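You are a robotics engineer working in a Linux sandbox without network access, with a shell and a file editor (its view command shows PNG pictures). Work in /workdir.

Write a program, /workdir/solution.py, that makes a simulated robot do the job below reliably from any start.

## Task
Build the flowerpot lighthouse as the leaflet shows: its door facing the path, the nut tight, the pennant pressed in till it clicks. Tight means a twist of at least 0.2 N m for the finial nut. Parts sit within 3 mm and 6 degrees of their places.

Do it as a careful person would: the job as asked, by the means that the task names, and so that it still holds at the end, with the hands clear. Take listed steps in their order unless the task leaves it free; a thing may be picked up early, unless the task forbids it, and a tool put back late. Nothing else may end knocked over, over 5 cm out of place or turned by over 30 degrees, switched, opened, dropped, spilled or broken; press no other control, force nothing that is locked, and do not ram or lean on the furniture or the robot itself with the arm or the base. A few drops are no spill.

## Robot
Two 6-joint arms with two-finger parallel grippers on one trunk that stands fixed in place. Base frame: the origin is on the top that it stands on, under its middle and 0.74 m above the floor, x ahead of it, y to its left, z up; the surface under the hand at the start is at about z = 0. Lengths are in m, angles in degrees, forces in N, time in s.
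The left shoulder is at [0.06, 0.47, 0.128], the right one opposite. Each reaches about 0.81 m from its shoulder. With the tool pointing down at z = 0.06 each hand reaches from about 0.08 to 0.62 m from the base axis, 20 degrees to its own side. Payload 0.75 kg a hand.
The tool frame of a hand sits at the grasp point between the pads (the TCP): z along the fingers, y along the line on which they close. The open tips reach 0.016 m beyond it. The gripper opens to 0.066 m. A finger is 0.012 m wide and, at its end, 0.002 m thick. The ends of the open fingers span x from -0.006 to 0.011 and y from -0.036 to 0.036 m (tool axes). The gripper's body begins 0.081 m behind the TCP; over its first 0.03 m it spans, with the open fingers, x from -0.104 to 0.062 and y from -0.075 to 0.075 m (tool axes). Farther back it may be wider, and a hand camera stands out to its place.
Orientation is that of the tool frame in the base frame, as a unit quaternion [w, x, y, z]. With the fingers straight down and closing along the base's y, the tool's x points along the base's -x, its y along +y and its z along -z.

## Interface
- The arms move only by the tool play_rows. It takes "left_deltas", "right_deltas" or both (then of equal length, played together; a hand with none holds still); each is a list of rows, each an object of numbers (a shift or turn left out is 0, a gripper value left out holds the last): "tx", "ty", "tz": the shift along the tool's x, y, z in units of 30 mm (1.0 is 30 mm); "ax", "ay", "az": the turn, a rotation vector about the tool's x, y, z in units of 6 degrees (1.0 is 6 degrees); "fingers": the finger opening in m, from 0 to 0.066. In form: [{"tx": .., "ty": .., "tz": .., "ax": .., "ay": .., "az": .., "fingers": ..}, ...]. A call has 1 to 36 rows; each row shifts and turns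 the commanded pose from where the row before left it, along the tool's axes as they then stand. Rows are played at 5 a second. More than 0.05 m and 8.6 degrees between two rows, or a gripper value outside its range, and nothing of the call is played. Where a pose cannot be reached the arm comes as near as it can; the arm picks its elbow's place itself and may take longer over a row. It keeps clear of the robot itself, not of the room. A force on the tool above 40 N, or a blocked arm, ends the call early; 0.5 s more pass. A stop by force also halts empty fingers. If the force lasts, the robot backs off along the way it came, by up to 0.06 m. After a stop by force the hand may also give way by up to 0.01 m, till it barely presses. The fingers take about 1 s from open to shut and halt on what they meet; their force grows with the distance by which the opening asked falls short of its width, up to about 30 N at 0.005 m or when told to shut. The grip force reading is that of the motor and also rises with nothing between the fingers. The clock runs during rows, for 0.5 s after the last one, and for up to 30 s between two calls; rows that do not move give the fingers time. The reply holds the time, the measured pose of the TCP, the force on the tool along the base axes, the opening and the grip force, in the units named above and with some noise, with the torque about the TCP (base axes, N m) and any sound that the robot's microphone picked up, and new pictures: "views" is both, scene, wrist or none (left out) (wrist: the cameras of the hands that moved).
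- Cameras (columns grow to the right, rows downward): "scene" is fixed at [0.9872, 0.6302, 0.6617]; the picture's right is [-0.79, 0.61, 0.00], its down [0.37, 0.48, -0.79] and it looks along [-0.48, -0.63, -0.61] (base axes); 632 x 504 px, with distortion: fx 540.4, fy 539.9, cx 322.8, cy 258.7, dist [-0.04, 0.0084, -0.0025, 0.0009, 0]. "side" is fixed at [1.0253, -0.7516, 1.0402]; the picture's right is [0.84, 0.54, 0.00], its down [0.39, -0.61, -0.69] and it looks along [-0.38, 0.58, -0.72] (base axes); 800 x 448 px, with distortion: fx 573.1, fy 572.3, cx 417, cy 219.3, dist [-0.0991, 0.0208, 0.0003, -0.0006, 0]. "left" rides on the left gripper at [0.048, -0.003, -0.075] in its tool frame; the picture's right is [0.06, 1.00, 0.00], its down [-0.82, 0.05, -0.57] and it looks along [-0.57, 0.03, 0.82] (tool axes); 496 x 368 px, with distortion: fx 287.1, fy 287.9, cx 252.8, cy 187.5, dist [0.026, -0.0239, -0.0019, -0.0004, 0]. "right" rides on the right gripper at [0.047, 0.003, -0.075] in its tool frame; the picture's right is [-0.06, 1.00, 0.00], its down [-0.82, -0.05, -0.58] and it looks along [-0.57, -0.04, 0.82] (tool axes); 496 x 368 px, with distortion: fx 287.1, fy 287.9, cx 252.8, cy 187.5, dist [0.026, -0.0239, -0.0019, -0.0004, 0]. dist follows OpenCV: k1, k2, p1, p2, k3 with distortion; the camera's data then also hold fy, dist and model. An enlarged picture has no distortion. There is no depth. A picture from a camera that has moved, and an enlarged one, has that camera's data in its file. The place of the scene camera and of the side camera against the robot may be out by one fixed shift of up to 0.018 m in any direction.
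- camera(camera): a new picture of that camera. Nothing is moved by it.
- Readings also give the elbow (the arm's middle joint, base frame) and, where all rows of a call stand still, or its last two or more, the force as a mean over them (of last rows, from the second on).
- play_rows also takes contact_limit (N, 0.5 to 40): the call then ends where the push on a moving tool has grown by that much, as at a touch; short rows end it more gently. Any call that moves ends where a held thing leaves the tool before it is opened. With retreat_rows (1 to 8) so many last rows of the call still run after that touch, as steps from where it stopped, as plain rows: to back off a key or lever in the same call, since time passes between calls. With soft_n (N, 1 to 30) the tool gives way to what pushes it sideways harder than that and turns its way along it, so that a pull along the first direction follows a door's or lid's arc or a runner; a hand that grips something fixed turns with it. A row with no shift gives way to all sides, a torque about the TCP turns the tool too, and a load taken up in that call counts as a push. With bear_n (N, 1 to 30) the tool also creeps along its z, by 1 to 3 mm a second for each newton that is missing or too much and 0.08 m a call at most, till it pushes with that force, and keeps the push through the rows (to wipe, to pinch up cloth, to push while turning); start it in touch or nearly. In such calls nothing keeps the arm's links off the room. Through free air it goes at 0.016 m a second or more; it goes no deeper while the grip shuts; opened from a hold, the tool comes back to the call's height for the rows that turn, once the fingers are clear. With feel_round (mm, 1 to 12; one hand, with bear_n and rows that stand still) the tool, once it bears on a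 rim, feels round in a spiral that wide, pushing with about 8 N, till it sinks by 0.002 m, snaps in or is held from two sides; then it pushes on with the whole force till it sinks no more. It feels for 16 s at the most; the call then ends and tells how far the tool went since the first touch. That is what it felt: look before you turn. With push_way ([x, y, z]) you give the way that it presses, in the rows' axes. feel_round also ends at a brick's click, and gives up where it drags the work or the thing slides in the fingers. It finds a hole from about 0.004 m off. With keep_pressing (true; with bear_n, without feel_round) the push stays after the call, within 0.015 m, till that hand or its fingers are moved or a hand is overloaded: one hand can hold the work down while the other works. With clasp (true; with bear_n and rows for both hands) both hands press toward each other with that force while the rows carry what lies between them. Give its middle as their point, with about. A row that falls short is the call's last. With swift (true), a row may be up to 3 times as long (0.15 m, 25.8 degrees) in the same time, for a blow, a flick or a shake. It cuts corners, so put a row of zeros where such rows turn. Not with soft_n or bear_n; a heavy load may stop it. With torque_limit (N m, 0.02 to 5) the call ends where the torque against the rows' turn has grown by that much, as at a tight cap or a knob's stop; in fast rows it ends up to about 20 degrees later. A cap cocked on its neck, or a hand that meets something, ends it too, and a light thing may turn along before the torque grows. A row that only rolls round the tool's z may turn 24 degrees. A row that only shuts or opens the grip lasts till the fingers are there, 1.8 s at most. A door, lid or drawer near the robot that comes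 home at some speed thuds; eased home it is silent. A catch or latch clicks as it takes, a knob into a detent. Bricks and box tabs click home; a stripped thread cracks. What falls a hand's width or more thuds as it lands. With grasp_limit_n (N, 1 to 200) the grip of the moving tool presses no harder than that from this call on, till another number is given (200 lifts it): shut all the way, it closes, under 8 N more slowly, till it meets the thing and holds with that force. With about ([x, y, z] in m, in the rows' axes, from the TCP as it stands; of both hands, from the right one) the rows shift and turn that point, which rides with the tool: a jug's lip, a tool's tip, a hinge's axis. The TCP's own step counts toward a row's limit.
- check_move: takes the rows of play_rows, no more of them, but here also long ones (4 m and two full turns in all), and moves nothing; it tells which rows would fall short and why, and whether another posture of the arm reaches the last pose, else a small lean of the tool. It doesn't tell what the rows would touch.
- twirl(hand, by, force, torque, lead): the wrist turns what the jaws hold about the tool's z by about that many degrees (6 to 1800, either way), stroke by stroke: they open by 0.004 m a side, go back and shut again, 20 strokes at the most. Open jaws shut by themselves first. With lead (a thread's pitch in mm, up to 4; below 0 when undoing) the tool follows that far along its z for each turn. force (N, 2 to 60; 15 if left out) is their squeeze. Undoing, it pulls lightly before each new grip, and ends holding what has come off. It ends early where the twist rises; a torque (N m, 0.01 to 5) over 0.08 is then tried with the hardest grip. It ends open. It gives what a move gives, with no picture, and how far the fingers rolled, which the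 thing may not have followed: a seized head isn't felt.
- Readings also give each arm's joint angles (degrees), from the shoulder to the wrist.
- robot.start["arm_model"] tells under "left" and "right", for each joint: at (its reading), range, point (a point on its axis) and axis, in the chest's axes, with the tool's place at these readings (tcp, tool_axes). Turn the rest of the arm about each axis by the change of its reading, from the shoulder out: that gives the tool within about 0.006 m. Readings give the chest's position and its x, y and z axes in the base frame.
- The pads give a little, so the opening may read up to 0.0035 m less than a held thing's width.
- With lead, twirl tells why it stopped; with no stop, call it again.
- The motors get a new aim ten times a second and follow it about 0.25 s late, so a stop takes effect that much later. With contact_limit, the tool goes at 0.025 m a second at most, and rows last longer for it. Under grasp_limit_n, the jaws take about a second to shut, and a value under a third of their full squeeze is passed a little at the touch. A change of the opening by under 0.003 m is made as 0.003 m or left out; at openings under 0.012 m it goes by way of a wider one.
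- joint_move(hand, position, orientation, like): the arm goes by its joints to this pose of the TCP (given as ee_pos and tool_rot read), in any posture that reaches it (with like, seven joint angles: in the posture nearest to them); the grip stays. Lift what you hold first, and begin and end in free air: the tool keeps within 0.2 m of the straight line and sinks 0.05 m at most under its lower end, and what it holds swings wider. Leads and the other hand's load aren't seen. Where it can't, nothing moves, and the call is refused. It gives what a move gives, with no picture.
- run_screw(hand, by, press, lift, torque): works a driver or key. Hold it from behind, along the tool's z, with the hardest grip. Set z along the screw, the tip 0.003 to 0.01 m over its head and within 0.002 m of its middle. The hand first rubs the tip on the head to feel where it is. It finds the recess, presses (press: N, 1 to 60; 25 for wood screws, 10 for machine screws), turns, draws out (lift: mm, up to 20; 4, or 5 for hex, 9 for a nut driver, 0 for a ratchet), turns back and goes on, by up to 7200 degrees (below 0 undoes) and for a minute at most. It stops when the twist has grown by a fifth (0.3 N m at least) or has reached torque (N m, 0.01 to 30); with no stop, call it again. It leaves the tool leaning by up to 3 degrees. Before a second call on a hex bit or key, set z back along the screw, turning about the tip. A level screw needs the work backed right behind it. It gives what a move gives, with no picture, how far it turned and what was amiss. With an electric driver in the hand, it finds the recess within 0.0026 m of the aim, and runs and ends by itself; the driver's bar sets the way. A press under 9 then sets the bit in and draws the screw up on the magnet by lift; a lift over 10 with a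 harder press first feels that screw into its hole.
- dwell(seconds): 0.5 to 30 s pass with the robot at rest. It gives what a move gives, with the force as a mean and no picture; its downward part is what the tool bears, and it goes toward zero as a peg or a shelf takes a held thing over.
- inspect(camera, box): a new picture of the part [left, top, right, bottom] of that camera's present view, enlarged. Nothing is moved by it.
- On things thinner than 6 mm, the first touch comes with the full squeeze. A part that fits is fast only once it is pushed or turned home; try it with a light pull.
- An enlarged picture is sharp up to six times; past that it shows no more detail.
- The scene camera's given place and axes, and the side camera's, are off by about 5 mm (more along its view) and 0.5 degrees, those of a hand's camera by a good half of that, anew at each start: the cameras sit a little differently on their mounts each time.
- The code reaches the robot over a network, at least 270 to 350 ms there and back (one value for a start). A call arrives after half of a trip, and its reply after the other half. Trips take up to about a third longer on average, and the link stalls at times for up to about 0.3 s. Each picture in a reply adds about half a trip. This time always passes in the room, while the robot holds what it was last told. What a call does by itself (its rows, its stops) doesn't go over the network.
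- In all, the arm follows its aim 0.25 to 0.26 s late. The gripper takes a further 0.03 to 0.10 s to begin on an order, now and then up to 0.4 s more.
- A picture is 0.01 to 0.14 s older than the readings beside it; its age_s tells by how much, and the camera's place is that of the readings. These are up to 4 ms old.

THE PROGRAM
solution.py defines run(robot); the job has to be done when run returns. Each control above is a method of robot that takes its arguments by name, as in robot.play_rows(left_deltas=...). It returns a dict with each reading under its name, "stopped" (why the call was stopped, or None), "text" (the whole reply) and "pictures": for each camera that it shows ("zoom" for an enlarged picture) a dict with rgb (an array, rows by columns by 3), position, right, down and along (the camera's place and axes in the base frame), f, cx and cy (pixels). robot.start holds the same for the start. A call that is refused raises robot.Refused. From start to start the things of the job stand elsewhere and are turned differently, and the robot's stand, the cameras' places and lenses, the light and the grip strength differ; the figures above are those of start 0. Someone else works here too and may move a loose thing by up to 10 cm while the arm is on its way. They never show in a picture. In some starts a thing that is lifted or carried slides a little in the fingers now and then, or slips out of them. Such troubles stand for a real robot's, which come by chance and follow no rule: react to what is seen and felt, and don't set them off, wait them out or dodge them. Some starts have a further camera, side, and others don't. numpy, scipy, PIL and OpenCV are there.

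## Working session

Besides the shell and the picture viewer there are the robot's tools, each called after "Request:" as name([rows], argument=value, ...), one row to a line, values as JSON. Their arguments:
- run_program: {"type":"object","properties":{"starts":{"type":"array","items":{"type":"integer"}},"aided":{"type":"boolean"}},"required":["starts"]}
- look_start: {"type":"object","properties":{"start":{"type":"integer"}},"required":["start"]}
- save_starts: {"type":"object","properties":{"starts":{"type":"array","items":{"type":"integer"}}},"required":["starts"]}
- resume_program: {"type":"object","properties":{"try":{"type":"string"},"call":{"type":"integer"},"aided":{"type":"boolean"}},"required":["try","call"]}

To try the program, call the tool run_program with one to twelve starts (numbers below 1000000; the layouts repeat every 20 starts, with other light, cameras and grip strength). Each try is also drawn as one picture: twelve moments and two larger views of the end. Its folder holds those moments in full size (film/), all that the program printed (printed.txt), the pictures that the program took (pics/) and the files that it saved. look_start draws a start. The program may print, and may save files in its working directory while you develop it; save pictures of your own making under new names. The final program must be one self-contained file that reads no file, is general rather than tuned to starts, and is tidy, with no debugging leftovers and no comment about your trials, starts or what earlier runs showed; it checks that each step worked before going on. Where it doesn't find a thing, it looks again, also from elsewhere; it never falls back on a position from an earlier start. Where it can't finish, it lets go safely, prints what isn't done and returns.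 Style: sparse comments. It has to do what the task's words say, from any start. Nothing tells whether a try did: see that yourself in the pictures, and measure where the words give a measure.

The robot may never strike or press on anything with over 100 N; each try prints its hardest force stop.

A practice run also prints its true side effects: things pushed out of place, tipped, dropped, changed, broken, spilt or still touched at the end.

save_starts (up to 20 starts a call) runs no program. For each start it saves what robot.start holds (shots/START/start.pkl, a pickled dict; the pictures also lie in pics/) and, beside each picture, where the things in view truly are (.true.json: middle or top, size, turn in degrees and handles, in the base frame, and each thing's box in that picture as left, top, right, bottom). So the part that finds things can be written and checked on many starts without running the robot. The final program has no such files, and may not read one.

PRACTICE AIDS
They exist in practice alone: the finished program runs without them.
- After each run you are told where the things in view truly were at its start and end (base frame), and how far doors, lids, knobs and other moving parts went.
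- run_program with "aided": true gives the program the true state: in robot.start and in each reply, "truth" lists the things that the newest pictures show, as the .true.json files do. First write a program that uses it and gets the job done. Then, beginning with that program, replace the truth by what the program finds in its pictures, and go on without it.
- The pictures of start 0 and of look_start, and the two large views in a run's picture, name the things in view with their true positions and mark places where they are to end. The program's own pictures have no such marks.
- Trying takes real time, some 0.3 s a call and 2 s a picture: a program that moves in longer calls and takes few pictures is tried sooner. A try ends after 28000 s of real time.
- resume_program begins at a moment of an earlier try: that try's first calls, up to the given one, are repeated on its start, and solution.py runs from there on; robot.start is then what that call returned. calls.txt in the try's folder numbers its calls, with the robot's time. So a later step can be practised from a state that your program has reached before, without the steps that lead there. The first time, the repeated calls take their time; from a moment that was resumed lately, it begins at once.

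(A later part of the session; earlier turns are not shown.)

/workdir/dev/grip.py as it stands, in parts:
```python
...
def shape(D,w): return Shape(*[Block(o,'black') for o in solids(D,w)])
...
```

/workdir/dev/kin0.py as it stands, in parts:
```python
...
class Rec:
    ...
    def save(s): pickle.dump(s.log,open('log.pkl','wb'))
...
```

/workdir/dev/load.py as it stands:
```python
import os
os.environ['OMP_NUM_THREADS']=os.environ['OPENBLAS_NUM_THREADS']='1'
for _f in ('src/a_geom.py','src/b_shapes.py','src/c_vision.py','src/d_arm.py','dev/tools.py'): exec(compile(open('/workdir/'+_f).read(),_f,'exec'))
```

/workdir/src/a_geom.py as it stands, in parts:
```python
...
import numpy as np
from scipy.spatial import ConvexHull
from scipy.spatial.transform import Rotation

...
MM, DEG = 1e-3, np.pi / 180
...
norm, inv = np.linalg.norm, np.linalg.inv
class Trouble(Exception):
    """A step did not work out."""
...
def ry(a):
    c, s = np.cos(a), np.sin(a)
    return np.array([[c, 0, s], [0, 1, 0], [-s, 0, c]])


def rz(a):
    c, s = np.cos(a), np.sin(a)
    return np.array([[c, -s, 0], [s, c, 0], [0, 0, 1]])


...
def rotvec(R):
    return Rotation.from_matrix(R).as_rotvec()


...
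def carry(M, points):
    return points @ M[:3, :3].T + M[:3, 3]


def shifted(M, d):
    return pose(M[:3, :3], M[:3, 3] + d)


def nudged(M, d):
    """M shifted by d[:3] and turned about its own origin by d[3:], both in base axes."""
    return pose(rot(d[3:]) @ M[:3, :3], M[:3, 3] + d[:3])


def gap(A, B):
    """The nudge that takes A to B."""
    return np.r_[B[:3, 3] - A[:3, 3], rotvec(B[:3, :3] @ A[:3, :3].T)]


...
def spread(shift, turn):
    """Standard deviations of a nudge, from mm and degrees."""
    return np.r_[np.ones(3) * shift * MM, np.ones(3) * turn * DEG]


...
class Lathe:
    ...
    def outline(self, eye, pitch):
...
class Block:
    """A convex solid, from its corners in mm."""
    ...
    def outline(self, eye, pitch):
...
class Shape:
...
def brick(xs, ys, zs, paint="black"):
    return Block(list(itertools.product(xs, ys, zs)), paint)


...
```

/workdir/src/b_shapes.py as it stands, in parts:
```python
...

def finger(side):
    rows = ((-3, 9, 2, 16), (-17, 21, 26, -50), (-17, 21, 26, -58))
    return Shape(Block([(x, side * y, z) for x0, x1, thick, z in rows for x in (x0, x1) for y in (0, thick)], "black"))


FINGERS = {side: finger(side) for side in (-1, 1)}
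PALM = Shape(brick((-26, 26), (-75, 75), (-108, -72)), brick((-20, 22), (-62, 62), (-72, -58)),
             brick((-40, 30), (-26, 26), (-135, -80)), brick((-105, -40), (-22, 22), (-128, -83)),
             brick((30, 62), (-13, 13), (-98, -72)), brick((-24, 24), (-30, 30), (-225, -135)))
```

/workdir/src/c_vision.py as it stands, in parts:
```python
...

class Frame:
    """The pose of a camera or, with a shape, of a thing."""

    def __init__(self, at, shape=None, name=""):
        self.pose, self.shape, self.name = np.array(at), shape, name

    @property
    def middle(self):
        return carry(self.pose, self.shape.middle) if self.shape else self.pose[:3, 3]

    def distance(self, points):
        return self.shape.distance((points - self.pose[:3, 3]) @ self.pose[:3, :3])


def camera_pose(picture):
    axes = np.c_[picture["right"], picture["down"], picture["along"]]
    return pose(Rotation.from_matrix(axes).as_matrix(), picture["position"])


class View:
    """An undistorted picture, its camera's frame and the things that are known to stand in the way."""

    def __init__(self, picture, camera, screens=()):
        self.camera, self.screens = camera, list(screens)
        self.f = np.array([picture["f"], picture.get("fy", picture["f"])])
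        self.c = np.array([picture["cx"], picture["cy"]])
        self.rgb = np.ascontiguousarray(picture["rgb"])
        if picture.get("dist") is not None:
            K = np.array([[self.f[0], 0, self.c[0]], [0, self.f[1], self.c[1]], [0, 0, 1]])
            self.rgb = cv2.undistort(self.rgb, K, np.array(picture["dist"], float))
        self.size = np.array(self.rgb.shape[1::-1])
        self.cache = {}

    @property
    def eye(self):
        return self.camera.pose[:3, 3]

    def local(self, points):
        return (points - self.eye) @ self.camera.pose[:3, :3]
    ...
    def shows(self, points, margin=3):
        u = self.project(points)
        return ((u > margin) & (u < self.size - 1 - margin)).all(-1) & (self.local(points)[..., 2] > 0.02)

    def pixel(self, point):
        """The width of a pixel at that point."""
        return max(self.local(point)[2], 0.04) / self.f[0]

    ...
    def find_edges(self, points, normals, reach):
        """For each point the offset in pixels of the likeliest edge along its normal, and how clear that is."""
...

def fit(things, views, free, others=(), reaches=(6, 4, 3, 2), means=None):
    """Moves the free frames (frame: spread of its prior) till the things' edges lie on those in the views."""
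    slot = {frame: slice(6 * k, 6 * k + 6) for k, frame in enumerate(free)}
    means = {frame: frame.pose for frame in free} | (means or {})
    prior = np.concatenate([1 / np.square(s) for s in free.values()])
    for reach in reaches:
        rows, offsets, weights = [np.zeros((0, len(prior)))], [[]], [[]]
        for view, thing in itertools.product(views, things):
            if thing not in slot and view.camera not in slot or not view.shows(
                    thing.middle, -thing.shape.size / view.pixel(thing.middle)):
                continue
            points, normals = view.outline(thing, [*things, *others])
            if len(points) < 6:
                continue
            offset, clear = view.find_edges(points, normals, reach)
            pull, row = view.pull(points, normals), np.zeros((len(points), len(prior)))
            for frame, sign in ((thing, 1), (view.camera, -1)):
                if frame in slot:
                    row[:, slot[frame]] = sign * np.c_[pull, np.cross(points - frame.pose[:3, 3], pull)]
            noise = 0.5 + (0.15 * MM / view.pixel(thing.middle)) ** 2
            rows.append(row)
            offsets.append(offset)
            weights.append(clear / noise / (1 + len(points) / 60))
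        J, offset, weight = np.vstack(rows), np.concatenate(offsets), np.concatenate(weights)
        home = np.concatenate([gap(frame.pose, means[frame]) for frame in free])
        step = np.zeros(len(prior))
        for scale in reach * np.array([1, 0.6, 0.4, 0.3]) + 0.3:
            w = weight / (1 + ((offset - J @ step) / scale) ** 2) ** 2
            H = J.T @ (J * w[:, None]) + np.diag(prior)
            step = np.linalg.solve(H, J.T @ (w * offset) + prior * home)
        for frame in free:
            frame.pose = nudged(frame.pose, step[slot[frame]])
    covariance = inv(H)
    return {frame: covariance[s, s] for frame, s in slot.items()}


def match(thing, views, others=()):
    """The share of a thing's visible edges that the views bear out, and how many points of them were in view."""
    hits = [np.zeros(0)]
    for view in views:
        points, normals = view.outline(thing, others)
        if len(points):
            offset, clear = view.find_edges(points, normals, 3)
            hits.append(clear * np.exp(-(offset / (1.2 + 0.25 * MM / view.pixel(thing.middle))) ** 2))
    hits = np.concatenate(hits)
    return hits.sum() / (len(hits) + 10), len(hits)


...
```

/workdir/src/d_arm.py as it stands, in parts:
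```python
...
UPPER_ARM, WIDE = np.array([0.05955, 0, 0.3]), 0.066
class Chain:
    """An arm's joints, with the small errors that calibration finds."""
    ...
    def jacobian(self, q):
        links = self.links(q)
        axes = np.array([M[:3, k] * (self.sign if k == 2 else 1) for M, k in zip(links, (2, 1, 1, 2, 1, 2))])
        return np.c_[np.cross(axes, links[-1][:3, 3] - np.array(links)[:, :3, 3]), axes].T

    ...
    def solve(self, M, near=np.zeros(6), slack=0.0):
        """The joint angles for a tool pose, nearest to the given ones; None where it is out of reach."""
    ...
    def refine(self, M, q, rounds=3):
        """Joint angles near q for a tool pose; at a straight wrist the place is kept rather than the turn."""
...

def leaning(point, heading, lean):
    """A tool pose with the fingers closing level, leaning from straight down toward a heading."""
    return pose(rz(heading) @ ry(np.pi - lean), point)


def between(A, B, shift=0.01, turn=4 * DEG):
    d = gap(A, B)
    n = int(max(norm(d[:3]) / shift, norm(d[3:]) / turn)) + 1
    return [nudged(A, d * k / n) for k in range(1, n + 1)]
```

View /tmp/m.png

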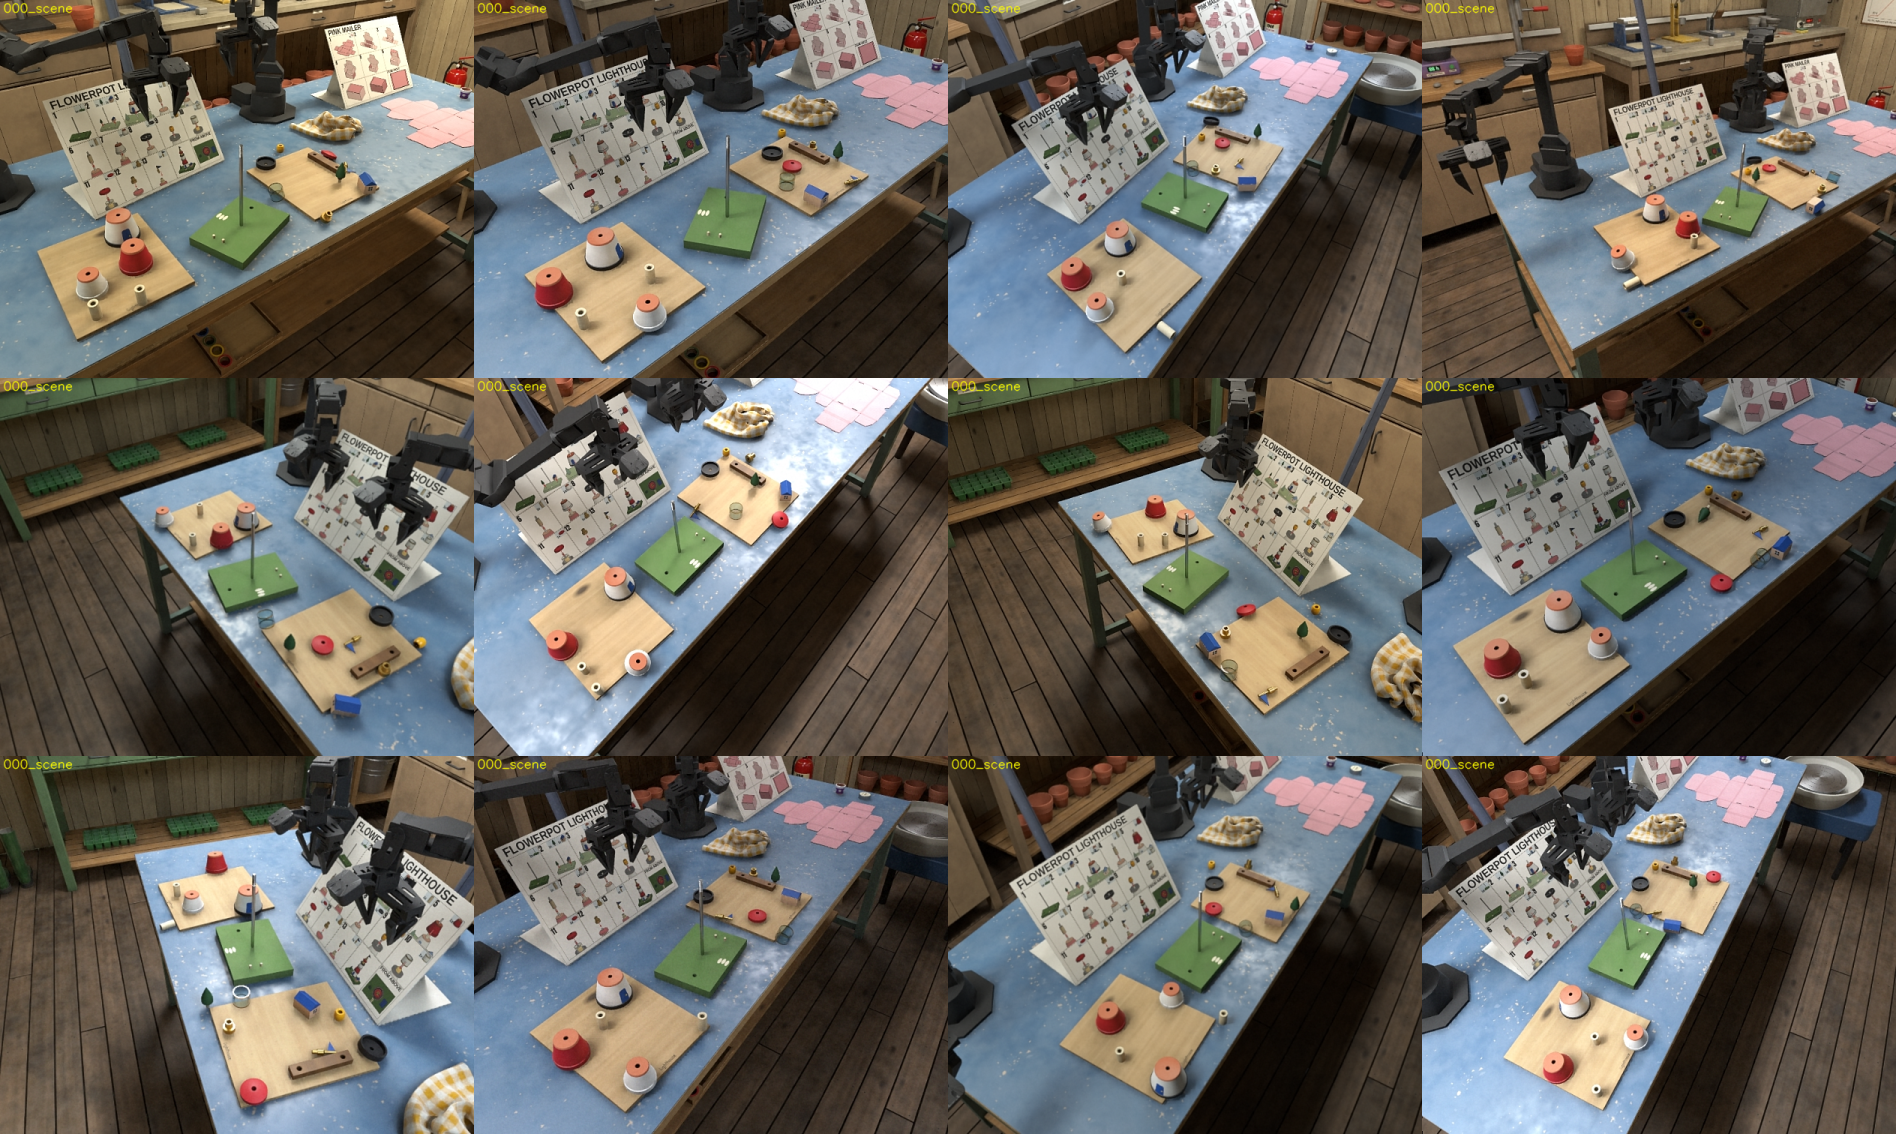

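```bash
cd /workdir; python3 - <<'E'
s=open('src/b_shapes.py').read()
s=s[:s.index("def finger(side):")]+'''def finger(side):
    blade = ((-1.4, 0, 16), (-1.4, 1, 16), (8.2, 0, 16), (8.2, 1, 16), (-26.7, 7.2, -56), (-26.7, 26.5, -56),
             (-20.7, 24.3, -39), (19, 6.4, -36.2), (19, 24.3, -36.2), (19, 7.2, -60), (19, 26.5, -60))
    lobe = [(x, y, z) for x, z in ((19, -36), (27, -43), (30.5, -50), (27, -58), (10, -60)) for y in (7.2, 26.5)]
    foot = list(itertools.product((-18, 18), (7.2, 24.5), (-79, -60)))
    return Shape(*[Block(np.array(corners) * (1, side, 1), "black") for corners in (blade, lobe, foot)])


def prism(outline, half_width):
    return Block([(x, y, z) for x, z in outline for y in (-half_width, half_width)], "black")


FINGERS = {side: finger(side) for side in (-1, 1)}
FINGER_TIP = np.array([[-1.4, 0, 16], [8.2, 0, 16]]) * MM
PALM = Shape(brick((-18, 18), (-76, 76), (-103, -79)), brick((-31, 27), (-22, 22), (-140, -90)),
             prism(((-102, -102), (-112, -127), (-76, -146), (-64, -122)), 22),
             prism(((-76, -146), (-64, -118), (-31, -112), (-31, -142)), 18),
             prism(((40, -81), (50, -71), (64, -80), (55, -95), (27, -90)), 12),
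             brick((-27, 27), (-30, 30), (-225, -140)))
LINKS = {1: Shape(brick((-22, 22), (-32, 32), (-25, 270)), brick((-22, 85), (-32, 32), (270, 325))),
         2: Shape(brick((-24, 24), (-32, 32), (0, 200))), 3: Shape(brick((-24, 24), (-30, 30), (0, 110)))}
'''
open('src/b_shapes.py','w').write(s)

s=open('src/c_vision.py').read()
a=s.index("class Frame:"); b=s.index("def camera_pose")
s=s[:a]+'''class Frame:
    """The pose of a camera, of a hand or, with a shape, of a thing; it rides along with its parent."""

    def __init__(self, at, shape=None, name="", parent=None):
        self.shape, self.name, self.parent = shape, name, parent
        self.pose = at

    @property
    def pose(self):
        return self.parent.pose @ self.local if self.parent else self.local

    @pose.setter
    def pose(self, at):
        self.local = inv(self.parent.pose) @ at if self.parent else np.array(at)

    @property
    def middle(self):
        return carry(self.pose, self.shape.middle) if self.shape else self.pose[:3, 3]

    def ride(self, parent):
        at, self.parent = self.pose, parent
        self.pose = at

    def lineage(self):
        return [self] + (self.parent.lineage() if self.parent else [])

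    def distance(self, points):
        at = self.pose
        return self.shape.distance((points - at[:3, 3]) @ at[:3, :3])


def covariance(sigma, axes=np.eye(3), lever=np.zeros(3)):
    """The covariance of a frame's nudge, from standard deviations along some axes at a point away from its origin."""
    T = np.block([[axes, np.cross(lever, axes.T).T], [np.zeros((3, 3)), axes]]) * sigma
    return T @ T.T


'''+s[b:]
a=s.index("def fit("); b=s.index("def match(")
s=s[:a]+'''def fit(things, views, free, others=(), reaches=(6, 4, 3, 2), means=None):
    """Moves the free frames (frame: spread or covariance of its prior) till the things lie on the views' edges."""
    slot = {frame: slice(6 * k, 6 * k + 6) for k, frame in enumerate(free)}
    means = {frame: frame.local for frame in free} | (means or {})
    prior = block_diag(*[inv(s if s.ndim == 2 else covariance(s)) for s in free.values()])
    for reach in reaches:
        rows, offsets, weights = [np.zeros((0, len(prior)))], [[]], [[]]
        for view, thing in itertools.product(views, things):
            signs = {f: (f in thing.lineage()) - (f in view.camera.lineage()) for f in free}
            if not any(signs.values()) or not view.shows(thing.middle, -thing.shape.size / view.pixel(thing.middle)):
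                continue
            points, normals = view.outline(thing, [*things, *others])
            if len(points) < 6:
                continue
            offset, clear = view.find_edges(points, normals, reach)
            pull, row = view.pull(points, normals), np.zeros((len(points), len(prior)))
            for frame, sign in signs.items():
                if sign:
                    row[:, slot[frame]] = sign * np.c_[pull, np.cross(points - frame.pose[:3, 3], pull)]
            noise = 0.5 + (0.15 * MM / view.pixel(thing.middle)) ** 2
            rows.append(row)
            offsets.append(offset)
            weights.append(clear / noise / (1 + len(points) / 60))
        J, offset, weight = np.vstack(rows), np.concatenate(offsets), np.concatenate(weights)
        home = np.concatenate([gap(f.pose, f.parent.pose @ means[f] if f.parent else means[f]) for f in free])
        step = np.zeros(len(prior))
        for scale in reach * np.array([1, 0.6, 0.4, 0.3]) + 0.3:
            w = weight / (1 + ((offset - J @ step) / scale) ** 2) ** 2
            H = J.T @ (J * w[:, None]) + prior
            step = np.linalg.solve(H, J.T @ (w * offset) + prior @ home)
        for frame in sorted(free, key=lambda f: -len(f.lineage())):
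            frame.pose = nudged(frame.pose, step[slot[frame]])
    doubt = inv(H)
    return {frame: doubt[s, s] for frame, s in slot.items()}


'''+s[b:]
open('src/c_vision.py','w').write(s)
s=open('src/a_geom.py').read()
s=s.replace("from scipy.spatial import ConvexHull\n","from scipy.linalg import block_diag\nfrom scipy.spatial import ConvexHull\n")
open('src/a_geom.py','w').write(s)
E
sed -n '/^def hunt/,$p' src/c_vision.py | head -5
```

```text
def hunt(frame, things, views, sigma, others=(), tries=600):
    """A coarse random search for the pose of one frame, a thing's or a camera's."""
    centre, sets = frame.middle, []
    for view in views:
        found = [view.outline(t, [*things, *others], 120) for t in things]
```

```bash
cd /workdir; python3 - <<'E'
s=open('src/d_arm.py').read()
s=s[:s.index("def leaning(")]
s+='''def leaning(point, heading, lean):
    """A tool pose with the fingers closing level, leaning from straight down toward a heading."""
    return pose(rz(heading) @ ry(np.pi - lean), point)


def eased(length):
    """Shares of a move from row to row, for a move that is so many full rows long."""
    n = int(length + min(length, 2)) + 1
    speed = np.minimum(np.minimum(np.arange(n) + 1, n - np.arange(n)), 3)
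    return np.cumsum(speed) / speed.sum()


SAG = np.array([0, 0.13, 0.11, 0.6, 0.35, 0]) * DEG
SLACK = np.array([0.25, 0.55, 0.45, 0.15, 0.1, 0.25]) * DEG
ERROR_SPREAD = np.r_[[2 * DEG] * 6, spread(6, 0.5), spread(4, 0.6)]


class Arm:
    """One arm with its soft joints, its camera and what it holds."""

    def __init__(self, robot, name):
        self.robot, self.name, self.sign = robot, name, 1 if name == "right" else -1
        self.nominal, self.chain = Chain(self.sign), Chain(self.sign)
        self.errors, self.bias, self.sightings = np.zeros(18), np.zeros(6), []
        self.hand, self.held = Frame(np.eye(4), PALM, "hand"), None
        self.fingers = {side: Frame(np.eye(4), shape, "finger", self.hand) for side, shape in FINGERS.items()}
        self.links = {k: Frame(np.eye(4), shape, "arm") for k, shape in LINKS.items()}
        self.body = [self.hand, *self.fingers.values(), *self.links.values()]
        self.shoulder = self.nominal.root[:3, 3]
        self.note(robot.start)
        self.aim = self.q + self.droop(self.q)
        self.camera = Frame(camera_pose(robot.start["pictures"][name]), parent=self.hand)
        self.mount, self.mount_seen = self.camera.local, None

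    def note(self, reply):
        q = np.delete(reply[self.name + "_joint angles"], 2) * DEG
        J = self.nominal.jacobian(q)[:3]
        miss = reply[self.name + "_ee_pos"] - self.nominal.tool(q)[:3, 3]
        self.q = q + J.T @ np.linalg.solve(J @ J.T + 0.02 * np.eye(3), miss)
        self.opening, self.force = reply[self.name + "_opening"], np.array(reply[self.name + "_ft_force"])
        self.arrange(self.q, self.opening)

    def arrange(self, q, opening):
        links = self.chain.links(q)
        self.hand.local = links[-1]
        for k, link in self.links.items():
            link.local = links[k]
        for side, finger in self.fingers.items():
            finger.local = pose(p=(0, side * opening / 2, 0))

    def bearing(self, point):
        return np.arctan2(point[1] - self.shoulder[1], point[0] - self.shoulder[0])

    def solve(self, M):
        """Joint angles for a tool pose, with room to spare for the lift that makes up for the sag."""
        q = self.chain.solve(M, np.zeros(6))
        return None if q is None or abs(q[3]) > 125 * DEG else q

    # ------------------------------------------------------------ moving

    def droop(self, q):
        return self.bias - SAG * self.nominal.weight(q)

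    def play(self, aims, fingers=None, **limits):
        for k in range(0, len(aims), 36):
            rows = []
            for aim in aims[k:k + 36]:
                step = inv(self.nominal.tool(self.aim)) @ self.nominal.tool(aim)
                step = np.r_[step[:3, 3] / 0.03, rotvec(step[:3, :3]) / (6 * DEG)]
                rows.append(dict(zip(("tx", "ty", "tz", "ax", "ay", "az"), step.tolist())))
                self.aim = aim
            if fingers is not None:
                rows[0]["fingers"] = float(np.clip(fingers, 0, WIDE))
            reply = self.robot.play_rows(**{self.name + "_deltas": rows}, **limits)
            self.note(reply)
            if reply["stopped"]:
                self.anchor(self.q)
                raise Trouble(f"the {self.name} arm stopped: {reply['stopped']}")

    def anchor(self, q):
        """Sets the commanded pose outright, so that it is known."""
        self.aim = q + self.droop(q)
        M = self.nominal.tool(self.aim)
        self.note(self.robot.joint_move(hand=self.name, position=M[:3, 3].tolist(),
                                        orientation=np.roll(Rotation.from_matrix(M[:3, :3]).as_quat(), 1).tolist(),
                                        like=np.insert(q / DEG, 2, 0).tolist()))

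    def follow(self, path, fingers=None, learn=0.6):
        """Plays joint angles, leading each joint by its sag and friction; in free air it learns what that lacks."""
        way, aims = np.zeros(6), []
        for before, q in zip([self.q, *path], path):
            way = np.clip(way + (q - before) / (0.05 * DEG), -1, 1)
            aims.append(q + self.droop(q) + SLACK * way)
        self.play(aims + [aims[-1]] * 2 + [aims[-1] - 0.7 * SLACK * way], fingers)
        miss = self.chain.refine(self.chain.tool(path[-1]), self.q, 1) - self.q
        self.bias = np.clip(self.bias + learn * np.abs(way) * miss, -1.5 * DEG, 1.5 * DEG)

    def straight(self, goal, pace):
        start, q, path = self.hand.pose, self.q, []
        d = gap(start, goal)
        for t in eased(max(norm(d[:3]) / pace, norm(d[3:]) / (5 * DEG))):
            path.append(q := self.chain.refine(nudged(start, d * t), q))
        return path

    def slide(self, goal, pace=12 * MM, **how):
        self.follow(self.straight(goal, pace), **how)

    def sweep(self, a, b, pace=30 * MM):
        tools = [self.chain.tool(a + (b - a) * t) for t in np.linspace(0, 1, 7)]
        steps = np.array([gap(A, B) for A, B in zip(tools, tools[1:])]) * 6
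        rows = max(norm(steps[:, :3], axis=1).max() / pace, norm(steps[:, 3:], axis=1).max() / (6 * DEG),
                   np.abs(b - a).max() / (8 * DEG))
        return [a + (b - a) * t for t in eased(rows)]

    def settle(self, goal, across=0.7 * MM, height=1.5 * MM, turn=1.2 * DEG, point=None, tries=7):
        """Corrects the tool till a point on it is that near its goal; the wrist, which rubs least, does the fine work."""
        point = np.zeros(3) if point is None else carry(inv(self.hand.pose), point)
        limit = np.r_[across, across, height, [turn] * 3]
        for _ in range(tries):
            at = self.hand.pose
            miss = np.r_[carry(goal, point) - carry(at, point), gap(at, goal)[3:]] / limit
            if max(norm(miss[:2]), abs(miss[2]), norm(miss[3:])) < 1:
                return True
            J = self.chain.jacobian(self.q)
            J[:3] += np.cross(J[3:].T, at[:3, :3] @ point).T
            J /= limit[:, None]
            for joints in ([3, 4], [0, 3, 4, 5], [0, 2, 3, 4, 5], [0, 1, 2, 3, 4, 5]):
                step, part = np.zeros(6), J[:, joints]
                step[joints] = np.linalg.solve(part.T @ part + 30 * np.eye(len(joints)), part.T @ miss)
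                if norm(miss - J @ step) < 0.65:
                    break
            self.follow([self.q + step * t for t in eased(norm(miss * limit) / 0.02)])
        return False

    def grip(self, opening, force=None):
        self.play([self.aim] * (1 if opening else 3), opening, **({"grasp_limit_n": force} if force else {}))

    # ------------------------------------------------------------ seeing

    def view(self, others=()):
        picture = self.robot.camera(camera=self.name)["pictures"][self.name]
        return View(picture, self.camera, [*self.fingers.values(), *others])

    def calibrate(self):
        """Fits the errors of the joints, the stand and the camera's mount to where the camera was found to be."""
        for _ in range(4):
            chain, mount = Chain(self.sign, self.errors), nudged(self.mount, self.errors[12:])
            terms = []
            if self.mount_seen:
                terms.append((np.eye(6, 18, 12), gap(mount, self.mount_seen[0]), self.mount_seen[1]))
            for q, seen, doubt in self.sightings:
                tool = chain.tool(q)
                eye = tool @ mount
                J = np.hstack([chain.jacobian(q), np.eye(6), block_diag(tool[:3, :3], tool[:3, :3])])
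                J[:3, :6] += np.cross(J[3:, :6].T, eye[:3, 3] - tool[:3, 3]).T
                J[:3, 9:12] = np.cross(np.eye(3), eye[:3, 3] - self.shoulder).T
                terms.append((J, gap(eye, seen), doubt + covariance(spread(0.4, 0.1))))
            H, pull = np.diag(ERROR_SPREAD ** -2), -self.errors * ERROR_SPREAD ** -2
            for J, miss, doubt in terms:
                W = inv(doubt)
                W /= 1 + miss @ W @ miss / 30
                H, pull = H + J.T @ W @ J, pull + J.T @ W @ miss
            self.errors = self.errors + np.linalg.solve(H, pull)
        self.chain, self.camera.local = Chain(self.sign, self.errors), nudged(self.mount, self.errors[12:])
        self.arrange(self.q, self.opening)

    def sighted(self, doubt):
        """Learns from the hand's frame having been fitted to the pictures, and holds to that fit for now."""
        hand, eye = self.hand.pose, self.camera.pose
        T = np.eye(6)
        T[:3, 3:] = np.cross(np.eye(3), eye[:3, 3] - hand[:3, 3]).T
        self.sightings.append((self.q, eye, T @ doubt @ T.T))
        self.calibrate()
        self.chain.root = eye @ inv(self.camera.pose) @ self.chain.root
        self.arrange(self.q, self.opening)
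'''
open('src/d_arm.py','w').write(s)
E
cat > dev/rec.py <<'E'
import pickle,time
np.set_printoptions(precision=2,suppress=True,linewidth=200)
NAMES={'lighthouse base':'base','large tower pot':'large','medium tower pot':'medium','small tower pot':'small','wooden spacer':'spacer','gallery saucer':'saucer','lamp bead':'bead','lantern tube':'tube','lantern roof':'roof','toy hut':'hut','toy tree':'tree','finial nut':'nut','blue pennant':'pennant','ware board':'board'}
E
cat src/a_geom.py src/b_shapes.py src/c_vision.py src/d_arm.py dev/rec.py > solution.py; cat >> solution.py <<'E'
def run(robot):
    log=[]; rng=np.random.default_rng(1)
    arm=Arm(robot,'right'); o=Arm(robot,'left')
    for a in(arm,o):
        a.slide(shifted(a.hand.pose,[0,0,0.36-a.hand.pose[2,3]]),25*MM); a.anchor(a.q)
    o.follow(o.sweep(o.q,o.solve(leaning([.3,.6,.3],0,0))))
    play=arm.play
    def spy(aims,*a,**k):
        q0=arm.q; b=arm.bias.copy(); play(aims,*a,**k); log.append((q0,np.array(aims[-4:]),arm.q,b))
    arm.play=spy
    n=0
    while n<26:
        b=rng.uniform(-20,35)*DEG; D=rng.uniform(.35,.72); p=arm.shoulder*[1,1,0]+[D*np.cos(b),D*np.sin(b),rng.uniform(.16,.3)]
        M=leaning(p,b+rng.uniform(-50,50)*DEG,rng.uniform(30,65)*DEG); q=arm.solve(M)
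        if q is None or p[1]>-.2 or arm.solve(shifted(M,[0,0,-.03])) is None: continue
        n+=1; arm.follow(arm.sweep(arm.q,q)); e0=gap(arm.hand.pose,M)/spread(1,1); k=len(log)
        ok=arm.settle(M,0.5*MM); e1=gap(arm.hand.pose,M)/spread(1,1); k=len(log)-k
        P=arm.hand.pose; arm.note(robot.dwell(seconds=3)); dr=gap(P,arm.hand.pose)[:3]/MM
        G=shifted(arm.hand.pose,[0,0,-.006]); arm.slide(G,2*MM); e2=gap(arm.hand.pose,G)[:3]/MM
        G=shifted(arm.hand.pose,[0,0,-.02]); arm.slide(G,4*MM); e3=gap(arm.hand.pose,G)[:3]/MM
        print((q/DEG).round().astype(int),'dq3 %.0f'%((arm.q-q)[3]/DEG),'arr',e0[:3].round(1),'%.1f'%norm(e0[3:]),ok,k,'drift',dr.round(1),'d6',e2.round(1),'d20',e3.round(1),'bias',(arm.bias/DEG).round(1),file=open('out.txt','a'))
    pickle.dump(log,open('id.pkl','wb'))
E
```

```text
(no output)
```

Request:
run_program(starts=[1,25])

```text
start 1: the program ran to its end; ended at 546 s after 204 calls; force stops 0; side effects: none; picture: runs/011_start1/film.png
truly, at the start (base frame, m): lighthouse base middle [0.525, -0.007, 0.116], turned -57.0 degrees; large tower pot middle [0.435, -0.274, 0.04], turned 127.0 degrees; medium tower pot middle [0.458, -0.401, 0.036], turned -43.0 degrees; small tower pot middle [0.627, -0.3, 0.032], turned -77.0 degrees; wooden spacer middle [0.56, -0.397, 0.028], turned 104.0 degrees; wooden spacer middle [0.553, -0.243, 0.028], turned 75.0 degrees; gallery saucer middle [0.404, 0.279, 0.016], turned -108.0 degrees; lamp bead middle [0.344, 0.389, 0.011], turned 81.0 degrees; lantern tube middle [0.528, 0.194, 0.025], turned -41.0 degrees; lantern roof middle [0.485, 0.266, 0.019], turned -65.0 degrees; toy hut middle [0.614, 0.199, 0.029], turned -87.0 degrees; toy tree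 middle [0.543, 0.384, 0.04], turned 112.0 degrees; finial nut middle [0.463, 0.379, 0.022], turned 162.0 degrees; blue pennant middle [0.621, 0.33, 0.013], turned 160.0 degrees; leaflet middle [0.187, -0.047, 0.133], turned 94.0 degrees; ware board middle [0.5, 0.27, 0.012], turned 90.0 degrees
truly, at the end (base frame, m): lighthouse base middle [0.525, -0.007, 0.116], turned -57.0 degrees; large tower pot middle [0.435, -0.274, 0.04], turned 127.0 degrees; medium tower pot middle [0.458, -0.401, 0.036], turned -43.0 degrees; small tower pot middle [0.627, -0.3, 0.032], turned -77.0 degrees; wooden spacer middle [0.56, -0.397, 0.028], turned 104.0 degrees; wooden spacer middle [0.553, -0.243, 0.028], turned 75.0 degrees; gallery saucer middle [0.404, 0.279, 0.016], turned -108.0 degrees; lamp bead middle [0.344, 0.389, 0.011], turned 81.0 degrees; lantern tube middle [0.528, 0.194, 0.025], turned -41.0 degrees; lantern roof middle [0.485, 0.266, 0.019], turned -65.0 degrees; toy hut middle [0.614, 0.199, 0.029], turned -87.0 degrees; toy tree middle [0.543, 0.384, 0.04], turned 112.0 degrees; finial nut middle [0.463, 0.379, 0.022], turned 162.0 degrees; blue pennant middle [0.621, 0.33, 0.013], turned 160.0 degrees; tea towel middle [0.317, 0.554, 0.018], its own corners [[0.324, 0.54, 0.001], [0.37, 0.646, 0.005], [0.362, 0.639, 0.014], [0.209, 0.478, 0.001]], 30% lying open; ware board middle [0.501, -0.297, 0.005], turned 91.0 degrees

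start 25: the program ran to its end; ended at 522 s after 192 calls; force stops 0; side effects: none; picture: runs/011_start25/film.png
truly, at the start (base frame, m): lighthouse base middle [0.51, 0.0, 0.116], turned 90.0 degrees; large tower pot middle [0.459, -0.175, 0.04], turned 113.0 degrees; medium tower pot middle [0.473, -0.376, 0.036], turned -50.0 degrees; small tower pot middle [0.644, -0.289, 0.031], turned -107.0 degrees; wooden spacer middle [0.619, -0.391, 0.028], turned 176.0 degrees; wooden spacer middle [0.558, -0.38, 0.028], turned 9.0 degrees; gallery saucer middle [0.372, 0.292, 0.016], turned -106.0 degrees; lamp bead middle [0.365, 0.379, 0.02], turned 104.0 degrees; lantern tube middle [0.541, 0.206, 0.025], turned 30.0 degrees; lantern roof middle [0.653, 0.27, 0.014], turned 55.0 degrees; toy hut middle [0.607, 0.36, 0.029], turned 37.0 degrees; toy tree middle [0.518, 0.326, 0.04], turned -48.0 degrees; finial nut middle [0.435, 0.419, 0.012], turned 173.0 degrees; blue pennant middle [0.453, 0.142, 0.01], turned 6.0 degrees; ware board middle [0.5, 0.27, 0.012], turned 90.0 degrees; leaflet middle [0.215, -0.042, 0.133], turned 85.0 degrees
truly, at the end (base frame, m): lighthouse base middle [0.51, 0.0, 0.116], turned 90.0 degrees; large tower pot middle [0.459, -0.175, 0.04], turned 113.0 degrees; medium tower pot middle [0.473, -0.376, 0.036], turned -50.0 degrees; small tower pot middle [0.644, -0.289, 0.031], turned -107.0 degrees; wooden spacer middle [0.619, -0.391, 0.028], turned 176.0 degrees; wooden spacer middle [0.558, -0.38, 0.028], turned 9.0 degrees; gallery saucer middle [0.372, 0.292, 0.016], turned -106.0 degrees; lamp bead middle [0.365, 0.379, 0.02], turned 104.0 degrees; lantern tube middle [0.541, 0.206, 0.025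], turned 30.0 degrees; lantern roof middle [0.653, 0.27, 0.014], turned 55.0 degrees; toy hut middle [0.607, 0.36, 0.029], turned 37.0 degrees; toy tree middle [0.518, 0.326, 0.04], turned -48.0 degrees; finial nut middle [0.435, 0.419, 0.012], turned 173.0 degrees; blue pennant middle [0.453, 0.142, 0.01], turned 6.0 degrees; tea towel middle [0.317, 0.554, 0.018], its own corners [[0.324, 0.54, 0.001], [0.37, 0.646, 0.005], [0.362, 0.639, 0.014], [0.209, 0.478, 0.001]], 30% lying open; ware board middle [0.496, -0.279, 0.005], turned 85.0 degrees
```

```bash
cd /workdir; cat runs/011_start1/out.txt; cat runs/011_start25/out.txt | cut -c1-200 | head -14
```

```text
[ 13  17  81  30  52 -49] dq3 2 arr [-1.2 -1.3 -2.2] 0.3 True 6 drift [-0.1 -0.  -0.2] d6 [1.3 0.9 1.8] d20 [ 1.4 -0.2 -0.3] bias [-0.1  0.2 -0.1 -0.1  0.   0.1]
[ 17 -11 113 -33  52  56] dq3 -2 arr [-2.4  0.4 -1. ] 0.2 True 4 drift [-0.3 -0.1 -0.1] d6 [2.  0.  3.7] d20 [-1.   0.2 -0.8] bias [ 0.2 -0.1  0.1 -0.1  0.1  0.2]
[   0    4  107   70   63 -101] dq3 2 arr [ 0.9 -0.5 -1.5] 0.4 True 1 drift [ 0.1  0.1 -0. ] d6 [-0.6  0.4  1.7] d20 [ 1.  -0.4 -0. ] bias [ 0.2 -0.  -0.  -0.2  0.   0.2]
[ 34  15  97 -75  44  96] dq3 -4 arr [-0.4 -4.5 -1.9] 0.8 True 1 drift [ 0.1 -0.1  0.2] d6 [ 0.9  0.5 -0.2] d20 [1.  1.1 0.3] bias [ 0.1  0.1 -0.  -0.2  0.1  0.3]
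[ -8 -17 118  47  47 -67] dq3 4 arr [ 0.2 -0.5  0.8] 0.4 False 7 drift [-0.  -0.1 -0. ] d6 [-0.2  0.4  2.4] d20 [-0.8  1.1  1.1] bias [-0.1 -0.3  0.  -0.1  0.1  0.1]
[ 32 -19 114  -4  53   7] dq3 -1 arr [ 0.2  3.8 -0.9] 0.3 True 6 drift [ 0.  -0.1 -0. ] d6 [0.9 0.6 2.3] d20 [-0.1  0.9 -0.5] bias [ 0.1 -0.  -0.3  0.1  0.2  0.2]
[ 23  33  58 -42  43  51] dq3 -4 arr [ 1.5  0.3 -6.9] 0.8 False 7 drift [-0.  -0.  -0.2] d6 [0.5 0.1 1.1] d20 [0.2 0.6 0. ] bias [ 0.1  0.5 -0.3 -0.  -0.   0.2]
[ 22  11  87 -56  51  74] dq3 -3 arr [-0.8 -1.   1.5] 0.2 True 3 drift [-0.1  0.1 -0. ] d6 [-0.6 -0.4  1.7] d20 [-0.  -0.6  1.5] bias [-0.1  0.2 -0.4  0.2  0.2 -0.2]
[ 11  41  42  23  67 -40] dq3 1 arr [-0.2  0.3 -8. ] 0.9 True 6 drift [ 0.2 -0.   0.4] d6 [-1.9 -0.4 -0.6] d20 [0.3 0.  5.3] bias [-0.  -0.  -0.1 -0.2  0.1  0.2]
[-23 -28 131  58  41 -74] dq3 6 arr [ 0.1  0.1 -1.3] 0.4 True 0 drift [-0.5  0.4 -0.5] d6 [-0.5  0.6  3.3] d20 [-1.9  1.2  0.8] bias [ 0.  -0.5  0.  -0.5  0.1  0.5]
[-23 -10 119  71  46 -91] dq3 5 arr [ 1.2 -1.1 -0.9] 0.2 True 5 drift [-0.4  0.2  0.5] d6 [ 1.1 -1.  -0.8] d20 [-1.4 -0.1 -0.5] bias [ 0.2 -0.4  0.1 -0.3 -0.3  0.4]
[ -9   3  89 -14  38  18] dq3 -2 arr [-0.4 -1.  -5.7] 1.2 True 4 drift [-0.1 -0.1 -0.1] d6 [ 1.9 -0.   4.3] d20 [-0.3 -0.2 -0.2] bias [ 0.1  0.1 -0.2 -0.5 -0.   0.6]
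[-30  21  70  52  51 -64] dq3 4 arr [ 0.1 -0.9 -1.7] 0.3 False 7 drift [ 0.  -0.3  0. ] d6 [ 0.  -0.9  0.9] d20 [-0.3  2.3  2. ] bias [ 0.   0.1  0.1 -0.  -0.   0.1]
[ 32 -10 112 -58  45  76] dq3 -5 arr [-1.   1.8  1.3] 0.5 True 2 drift [-0.3  0.  -0.3] d6 [1.2 0.2 4.7] d20 [-1.3 -2.2 -0.1] bias [ 0.5 -0.1 -0.2 -0.1  0.7  0.3]
[-13  37  53 -13  51  20] dq3 -1 arr [-0.6 -3.2 -4.9] 0.2 True 2 drift [-0.3  0.  -0. ] d6 [2.6 0.1 3.6] d20 [ 0.6 -1.5  0.9] bias [ 0.3  0.   0.  -0.3  0.1  0.3]
[ 34  -1 102 -39  66  78] dq3 -2 arr [-0.7  2.3 -0.1] 0.5 True 4 drift [-0.2  0.1 -0.1] d6 [2.1 1.3 0.6] d20 [0.6 0.1 0.5] bias [ 0.2  0.3 -0.4  0.1  0.3  0.1]
[ 12 -23 126 -37  29  45] dq3 -7 arr [ 0.1  0.8 -2.8] 0.5 True 4 drift [ 0.3 -0.3  0.3] d6 [-2.6  0.5  1.8] d20 [-0.2 -0.6  2.2] bias [ 0.3 -0.1 -0.2 -0.6  0.5  0.8]
[ 10  -2 100  35  30 -42] dq3 5 arr [ 1.8  2.7 -0.8] 0.3 True 1 drift [-0.   0.3  0.8] d6 [-0.   0.1  0.4] d20 [-0.1 -0.7 -0. ] bias [ 0.6  0.1 -0.2 -0.6 -0.1  1. ]
[-13  25  71  36  68 -70] dq3 1 arr [-0.6 -0.9 -2.4] 0.4 True 4 drift [ 0.2 -0.1  0.5] d6 [-0.6 -0.4 -0.6] d20 [-1.7  0.6 -1.6] bias [ 0.1  0.   0.4 -0.1 -0.3  0.3]
[-23 -17 131  62  39 -84] dq3 7 arr [ 0.4  0.8 -0.2] 0.3 True 1 drift [-0.   0.3  0. ] d6 [-0.4  0.5  3.9] d20 [ 0.1 -0.7  1.7] bias [ 0.2 -0.4  0.2 -0.3 -0.4  0.4]
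[-20   0 103  28  36 -40] dq3 4 arr [-1.   0.3 -3.7] 0.8 True 2 drift [-0.3  0.2  0. ] d6 [ 1.  -0.4  2.8] d20 [ 0.2 -0.6 -1.3] bias [ 0.2 -0.2  0.2 -0.6 -0.1  0.8]
[ 16  38  38 -14  61  19] dq3 -1 arr [ 1.2  1.4 -6.7] 0.9 True 1 drift [ 0.2 -0.1  0.2] d6 [-0.8 -0.9  4.2] d20 [-0.6 -0.5 -0.4] bias [ 0.2  0.1 -0.1 -0.3  0.5  0.5]
[ 10 -13 122 -33  40  51] dq3 -3 arr [-0.3  1.1 -0.5] 0.2 True 1 drift [ 0.4 -0.8  0.6] d6 [-1.1  1.6  1.7] d20 [1.2 1.2 1.9] bias [ 0.3 -0.1 -0.1 -0.3  0.5  0.5]
[-13  12  79  45  48 -57] dq3 4 arr [ 2.1 -1.7 -5. ] 0.5 True 5 drift [-0.2  0.1 -0.1] d6 [1.6 0.1 5.3] d20 [-1.8 -0.9 -1.7] bias [ 0.3 -0.1  0.1 -0.4 -0.2  0.6]
[ 15  15  71  24  52 -33] dq3 3 arr [ 1.9  1.5 -3.9] 0.3 True 4 drift [-0.1  0.1  0. ] d6 [ 0.8 -0.7  4.8] d20 [ 1.  -0.9 -0.4] bias [ 0.3  0.3 -0.1 -0.6 -0.1  0.8]
[ -4  14  91 -47  50  72] dq3 -2 arr [-2.9 -0.1 -0.4] 0.6 False 7 drift [-0.  -0.2  0.1] d6 [0.4 0.2 1.1] d20 [ 0.1 -0.3 -0.5] bias [ 0.2  0.   0.2 -0.1  0.1  0.3]
[ 13  17  81  30  52 -49] dq3 2 arr [-1.  -0.6 -4.1] 0.7 True 2 drift [-0.1 -0.1 -0.1] d6 [0.1 0.3 0.4] d20 [ 1.2 -0.1 -0.3] bias [-0.1  0.1  0.1  0.  -0.1  0.1]
[ 17 -11 113 -33  52  56] dq3 -3 arr [-0.1  1.1  0.4] 0.2 True 2 drift [0.  0.2 0.2] d6 [0.3 0.7 1. ] d20 [0.3 0.1 0. ] bias [ 0.1  0.2 -0.2  0.2  0.1  0.1]
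[   0    4  107   70   63 -101] dq3 2 arr [ 0.6 -1.4 -1.5] 0.3 False 7 drift [-0.1  0.1 -0.1] d6 [-0.1  0.2  0.3] d20 [-0.   0.1  0.6] bias [-0.   0.1 -0.   0.1 -0.1 -0.1]
[ 34  15  97 -75  44  96] dq3 -4 arr [ 0.6 -0.6 -1.5] 0.3 True 1 drift [-0.  -0.1 -0. ] d6 [-0.5 -0.  -0.2] d20 [ 0.   0.1 -0.1] bias [-0.1  0.2 -0.   0.2  0.  -0.2]
[ -8 -17 118  47  47 -67] dq3 4 arr [-1.3 -0.8  0.9] 0.3 True 1 drift [-0.2  0.2  0.4] d6 [-0.8 -0.   1.2] d20 [ 1.1 -0.5  1.4] bias [-0.1 -0.2 -0.2 -0.3 -0.   0.3]
[ 32 -19 114  -4  53   7] dq3 -1 arr [-1.7  1.2 -3.3] 0.7 True 1 drift [-0.1  0.   0.1] d6 [-0.8 -0.3  0.6] d20 [ 0.   0.9 -0. ] bias [-0.  -0.1 -0.1  0.1  0.2 -0.1]
[ 23  33  58 -42  43  51] dq3 -4 arr [ 0.7  0.2 -7. ] 0.6 True 3 drift [-0.1  0.1  0.4] d6 [0.7 0.8 2.5] d20 [ 0.7 -0.1 -2.6] bias [ 0.   0.3 -0.1 -0.1  0.   0. ]
[ 22  11  87 -56  51  74] dq3 -5 arr [ 0.3 -1.1  2.3] 0.6 True 2 drift [-0.1  0.1  0.2] d6 [-0.7 -0.6 -0.6] d20 [ 1.2  0.9 -0. ] bias [ 0.   0.2 -0.3  0.2  0.1 -0.1]
[ 11  41  42  23  67 -40] dq3 1 arr [ 0.4 -2.6 -4.5] 0.8 False 7 drift [-0.1 -0.1 -0.3] d6 [0.  0.9 4.7] d20 [0.5 0.3 3.8] bias [-0.1  0.2 -0.5 -0.   0.5  0.1]
[-23 -28 131  58  41 -74] dq3 5 arr [-0.7  0.4 -2.6] 0.6 True 4 drift [ 0.  -0.   0.2] d6 [-1.2 -0.   1.2] d20 [-0.5  0.1 -0.6] bias [ 0.2 -0.1 -0.2 -0.5 -0.1  0.5]
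[-23 -10 119  71  46 -91] dq3 5 arr [ 1.5 -2.3  0.3] 0.4 True 1 drift [-0.1  0.1  0.1] d6 [0.2 0.2 1.2] d20 [-0.8  0.9 -1.4] bias [ 0.1  0.1 -0.2 -0.2  0.1  0.1]
[ -9   3  89 -14  38  18] dq3 -3 arr [ 0.4 -0.2 -2.3] 0.4 True 1 drift [ 0.1 -0.   0.3] d6 [ 1.1 -0.2  2. ] d20 [ 0.5  0.9 -0.7] bias [ 0.   0.3 -0.4  0.4 -0.  -0.2]
[-30  21  70  52  51 -64] dq3 5 arr [-0.1 -1.3 -3.4] 0.6 True 3 drift [0.1 0.  0.7] d6 [-0.4 -0.3 -1.5] d20 [-0.  -0.9 -1.4] bias [-0.1  0.5 -0.6 -0.5  0.1  0.5]
[ 32 -10 112 -58  45  76] dq3 -5 arr [-2.3 -0.6 -0.6] 0.6 True 4 drift [-0.  -0.2  0.3] d6 [-0.4 -0.3  1.5] d20 [-0.9  0.3 -0.8] bias [-0.2 -0.  -0.3  0.4 -0.  -0.5]
```

```bash
cd /workdir; cat > /tmp/a.py <<'E'
exec(open('/workdir/dev/load.py').read())
ch=Chain(1)
from PIL import Image,ImageDraw
im=Image.new('RGB',(1800,1200),'white'); d=ImageDraw.Draw(im)
for r,run in enumerate(('011_start1','011_start25')):
    L=pickle.load(open(f'runs/{run}/id.pkl','rb'))
    Q0=np.array([l[0] for l in L]);A=np.array([l[1][-2] for l in L]);Q=np.array([l[2] for l in L]); W=np.array([ch.weight(q) for q in Q]); E=(A-Q)/DEG; mv=(Q-Q0)/DEG
    R=np.full(E.shape,np.nan)
    for j in range(6):
        k=np.abs(mv[:,j])>0.35; s=np.sign(mv[k,j]); X=np.c_[np.ones(k.sum()),W[k,j],s,s*np.abs(W[k,j])]
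        c=np.linalg.lstsq(X,E[k,j],rcond=None)[0]; R[k,j]=E[k,j]-X@c; print(run,j,k.sum(),c.round(3),'rms %.2f'%np.nanstd(R[:,j]),'W',W[:,j].min().round(1),W[:,j].max().round(1))
        x0=300*j;y0=600*r+300; w=W[:,j] if j else Q[:,0]; lo,hi=w.min()-1e-3,w.max()+1e-3
        for v in(-2,-1,0,1): d.line([x0,y0-v*130-60,x0+290,y0-v*130-60],fill='gray')
        for i in range(len(L)):
            x=x0+10+270*(w[i]-lo)/(hi-lo); y=y0-E[i,j]*130-60; col='red' if mv[i,j]>.35 else 'blue' if mv[i,j]<-.35 else 'gray'; rr=3 if abs(mv[i,j])>3 else 1.5
            d.ellipse([x-rr,y-rr,x+rr,y+rr],fill=col)
    print(np.ma.corrcoef(np.ma.masked_invalid(R.T)).data.round(2))
im.save('/tmp/m.png')
E
python3 /tmp/a.py
```

```text
011_start1 0 30 [0.18 0.   0.25 0.  ] rms 0.19 W 0.0 0.0
011_start1 1 62 [-0.26 -0.09  0.09  0.05] rms 0.20 W 3.0 12.2
011_start1 2 103 [ 1.46 -0.37  0.26  0.02] rms 0.30 W 4.9 5.9
011_start1 3 116 [-0.14 -0.47  0.11 -0.05] rms 0.31 W -0.8 0.7
011_start1 4 116 [ 0.1  -0.41  0.11 -0.14] rms 0.29 W -0.3 0.8
011_start1 5 114 [   0.29  -72.29    0.23 -112.44] rms 0.32 W -0.0 0.0
[[ 1.    0.41 -0.38 -0.34  0.24  0.61]
 [ 0.41  1.   -0.79  0.14  0.49  0.02]
 [-0.38 -0.79  1.   -0.06 -0.45 -0.03]
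 [-0.34  0.14 -0.06  1.    0.12 -0.87]
 [ 0.24  0.49 -0.45  0.12  1.   -0.06]
 [ 0.61  0.02 -0.03 -0.87 -0.06  1.  ]]
011_start25 0 29 [-0.    0.    0.23  0.  ] rms 0.12 W 0.0 0.0
011_start25 1 57 [-0.33 -0.06  0.28  0.04] rms 0.14 W 3.0 12.1
011_start25 2 103 [ 1.97 -0.54  0.17  0.05] rms 0.35 W 4.9 5.9
011_start25 3 113 [-0.09 -0.18 -0.1   0.43] rms 0.30 W -0.8 0.7
011_start25 4 116 [0.05 0.02 0.05 0.08] rms 0.23 W -0.3 0.8
011_start25 5 107 [  0.14  17.49   0.07 -50.36] rms 0.36 W -0.0 0.0
[[ 1.    0.24 -0.02 -0.62 -0.22  0.73]
 [ 0.24  1.   -0.58 -0.16  0.34  0.17]
 [-0.02 -0.58  1.    0.13 -0.63 -0.08]
 [-0.62 -0.16  0.13  1.   -0.12 -0.76]
 [-0.22  0.34 -0.63 -0.12  1.    0.01]
 [ 0.73  0.17 -0.08 -0.76  0.01  1.  ]]
```

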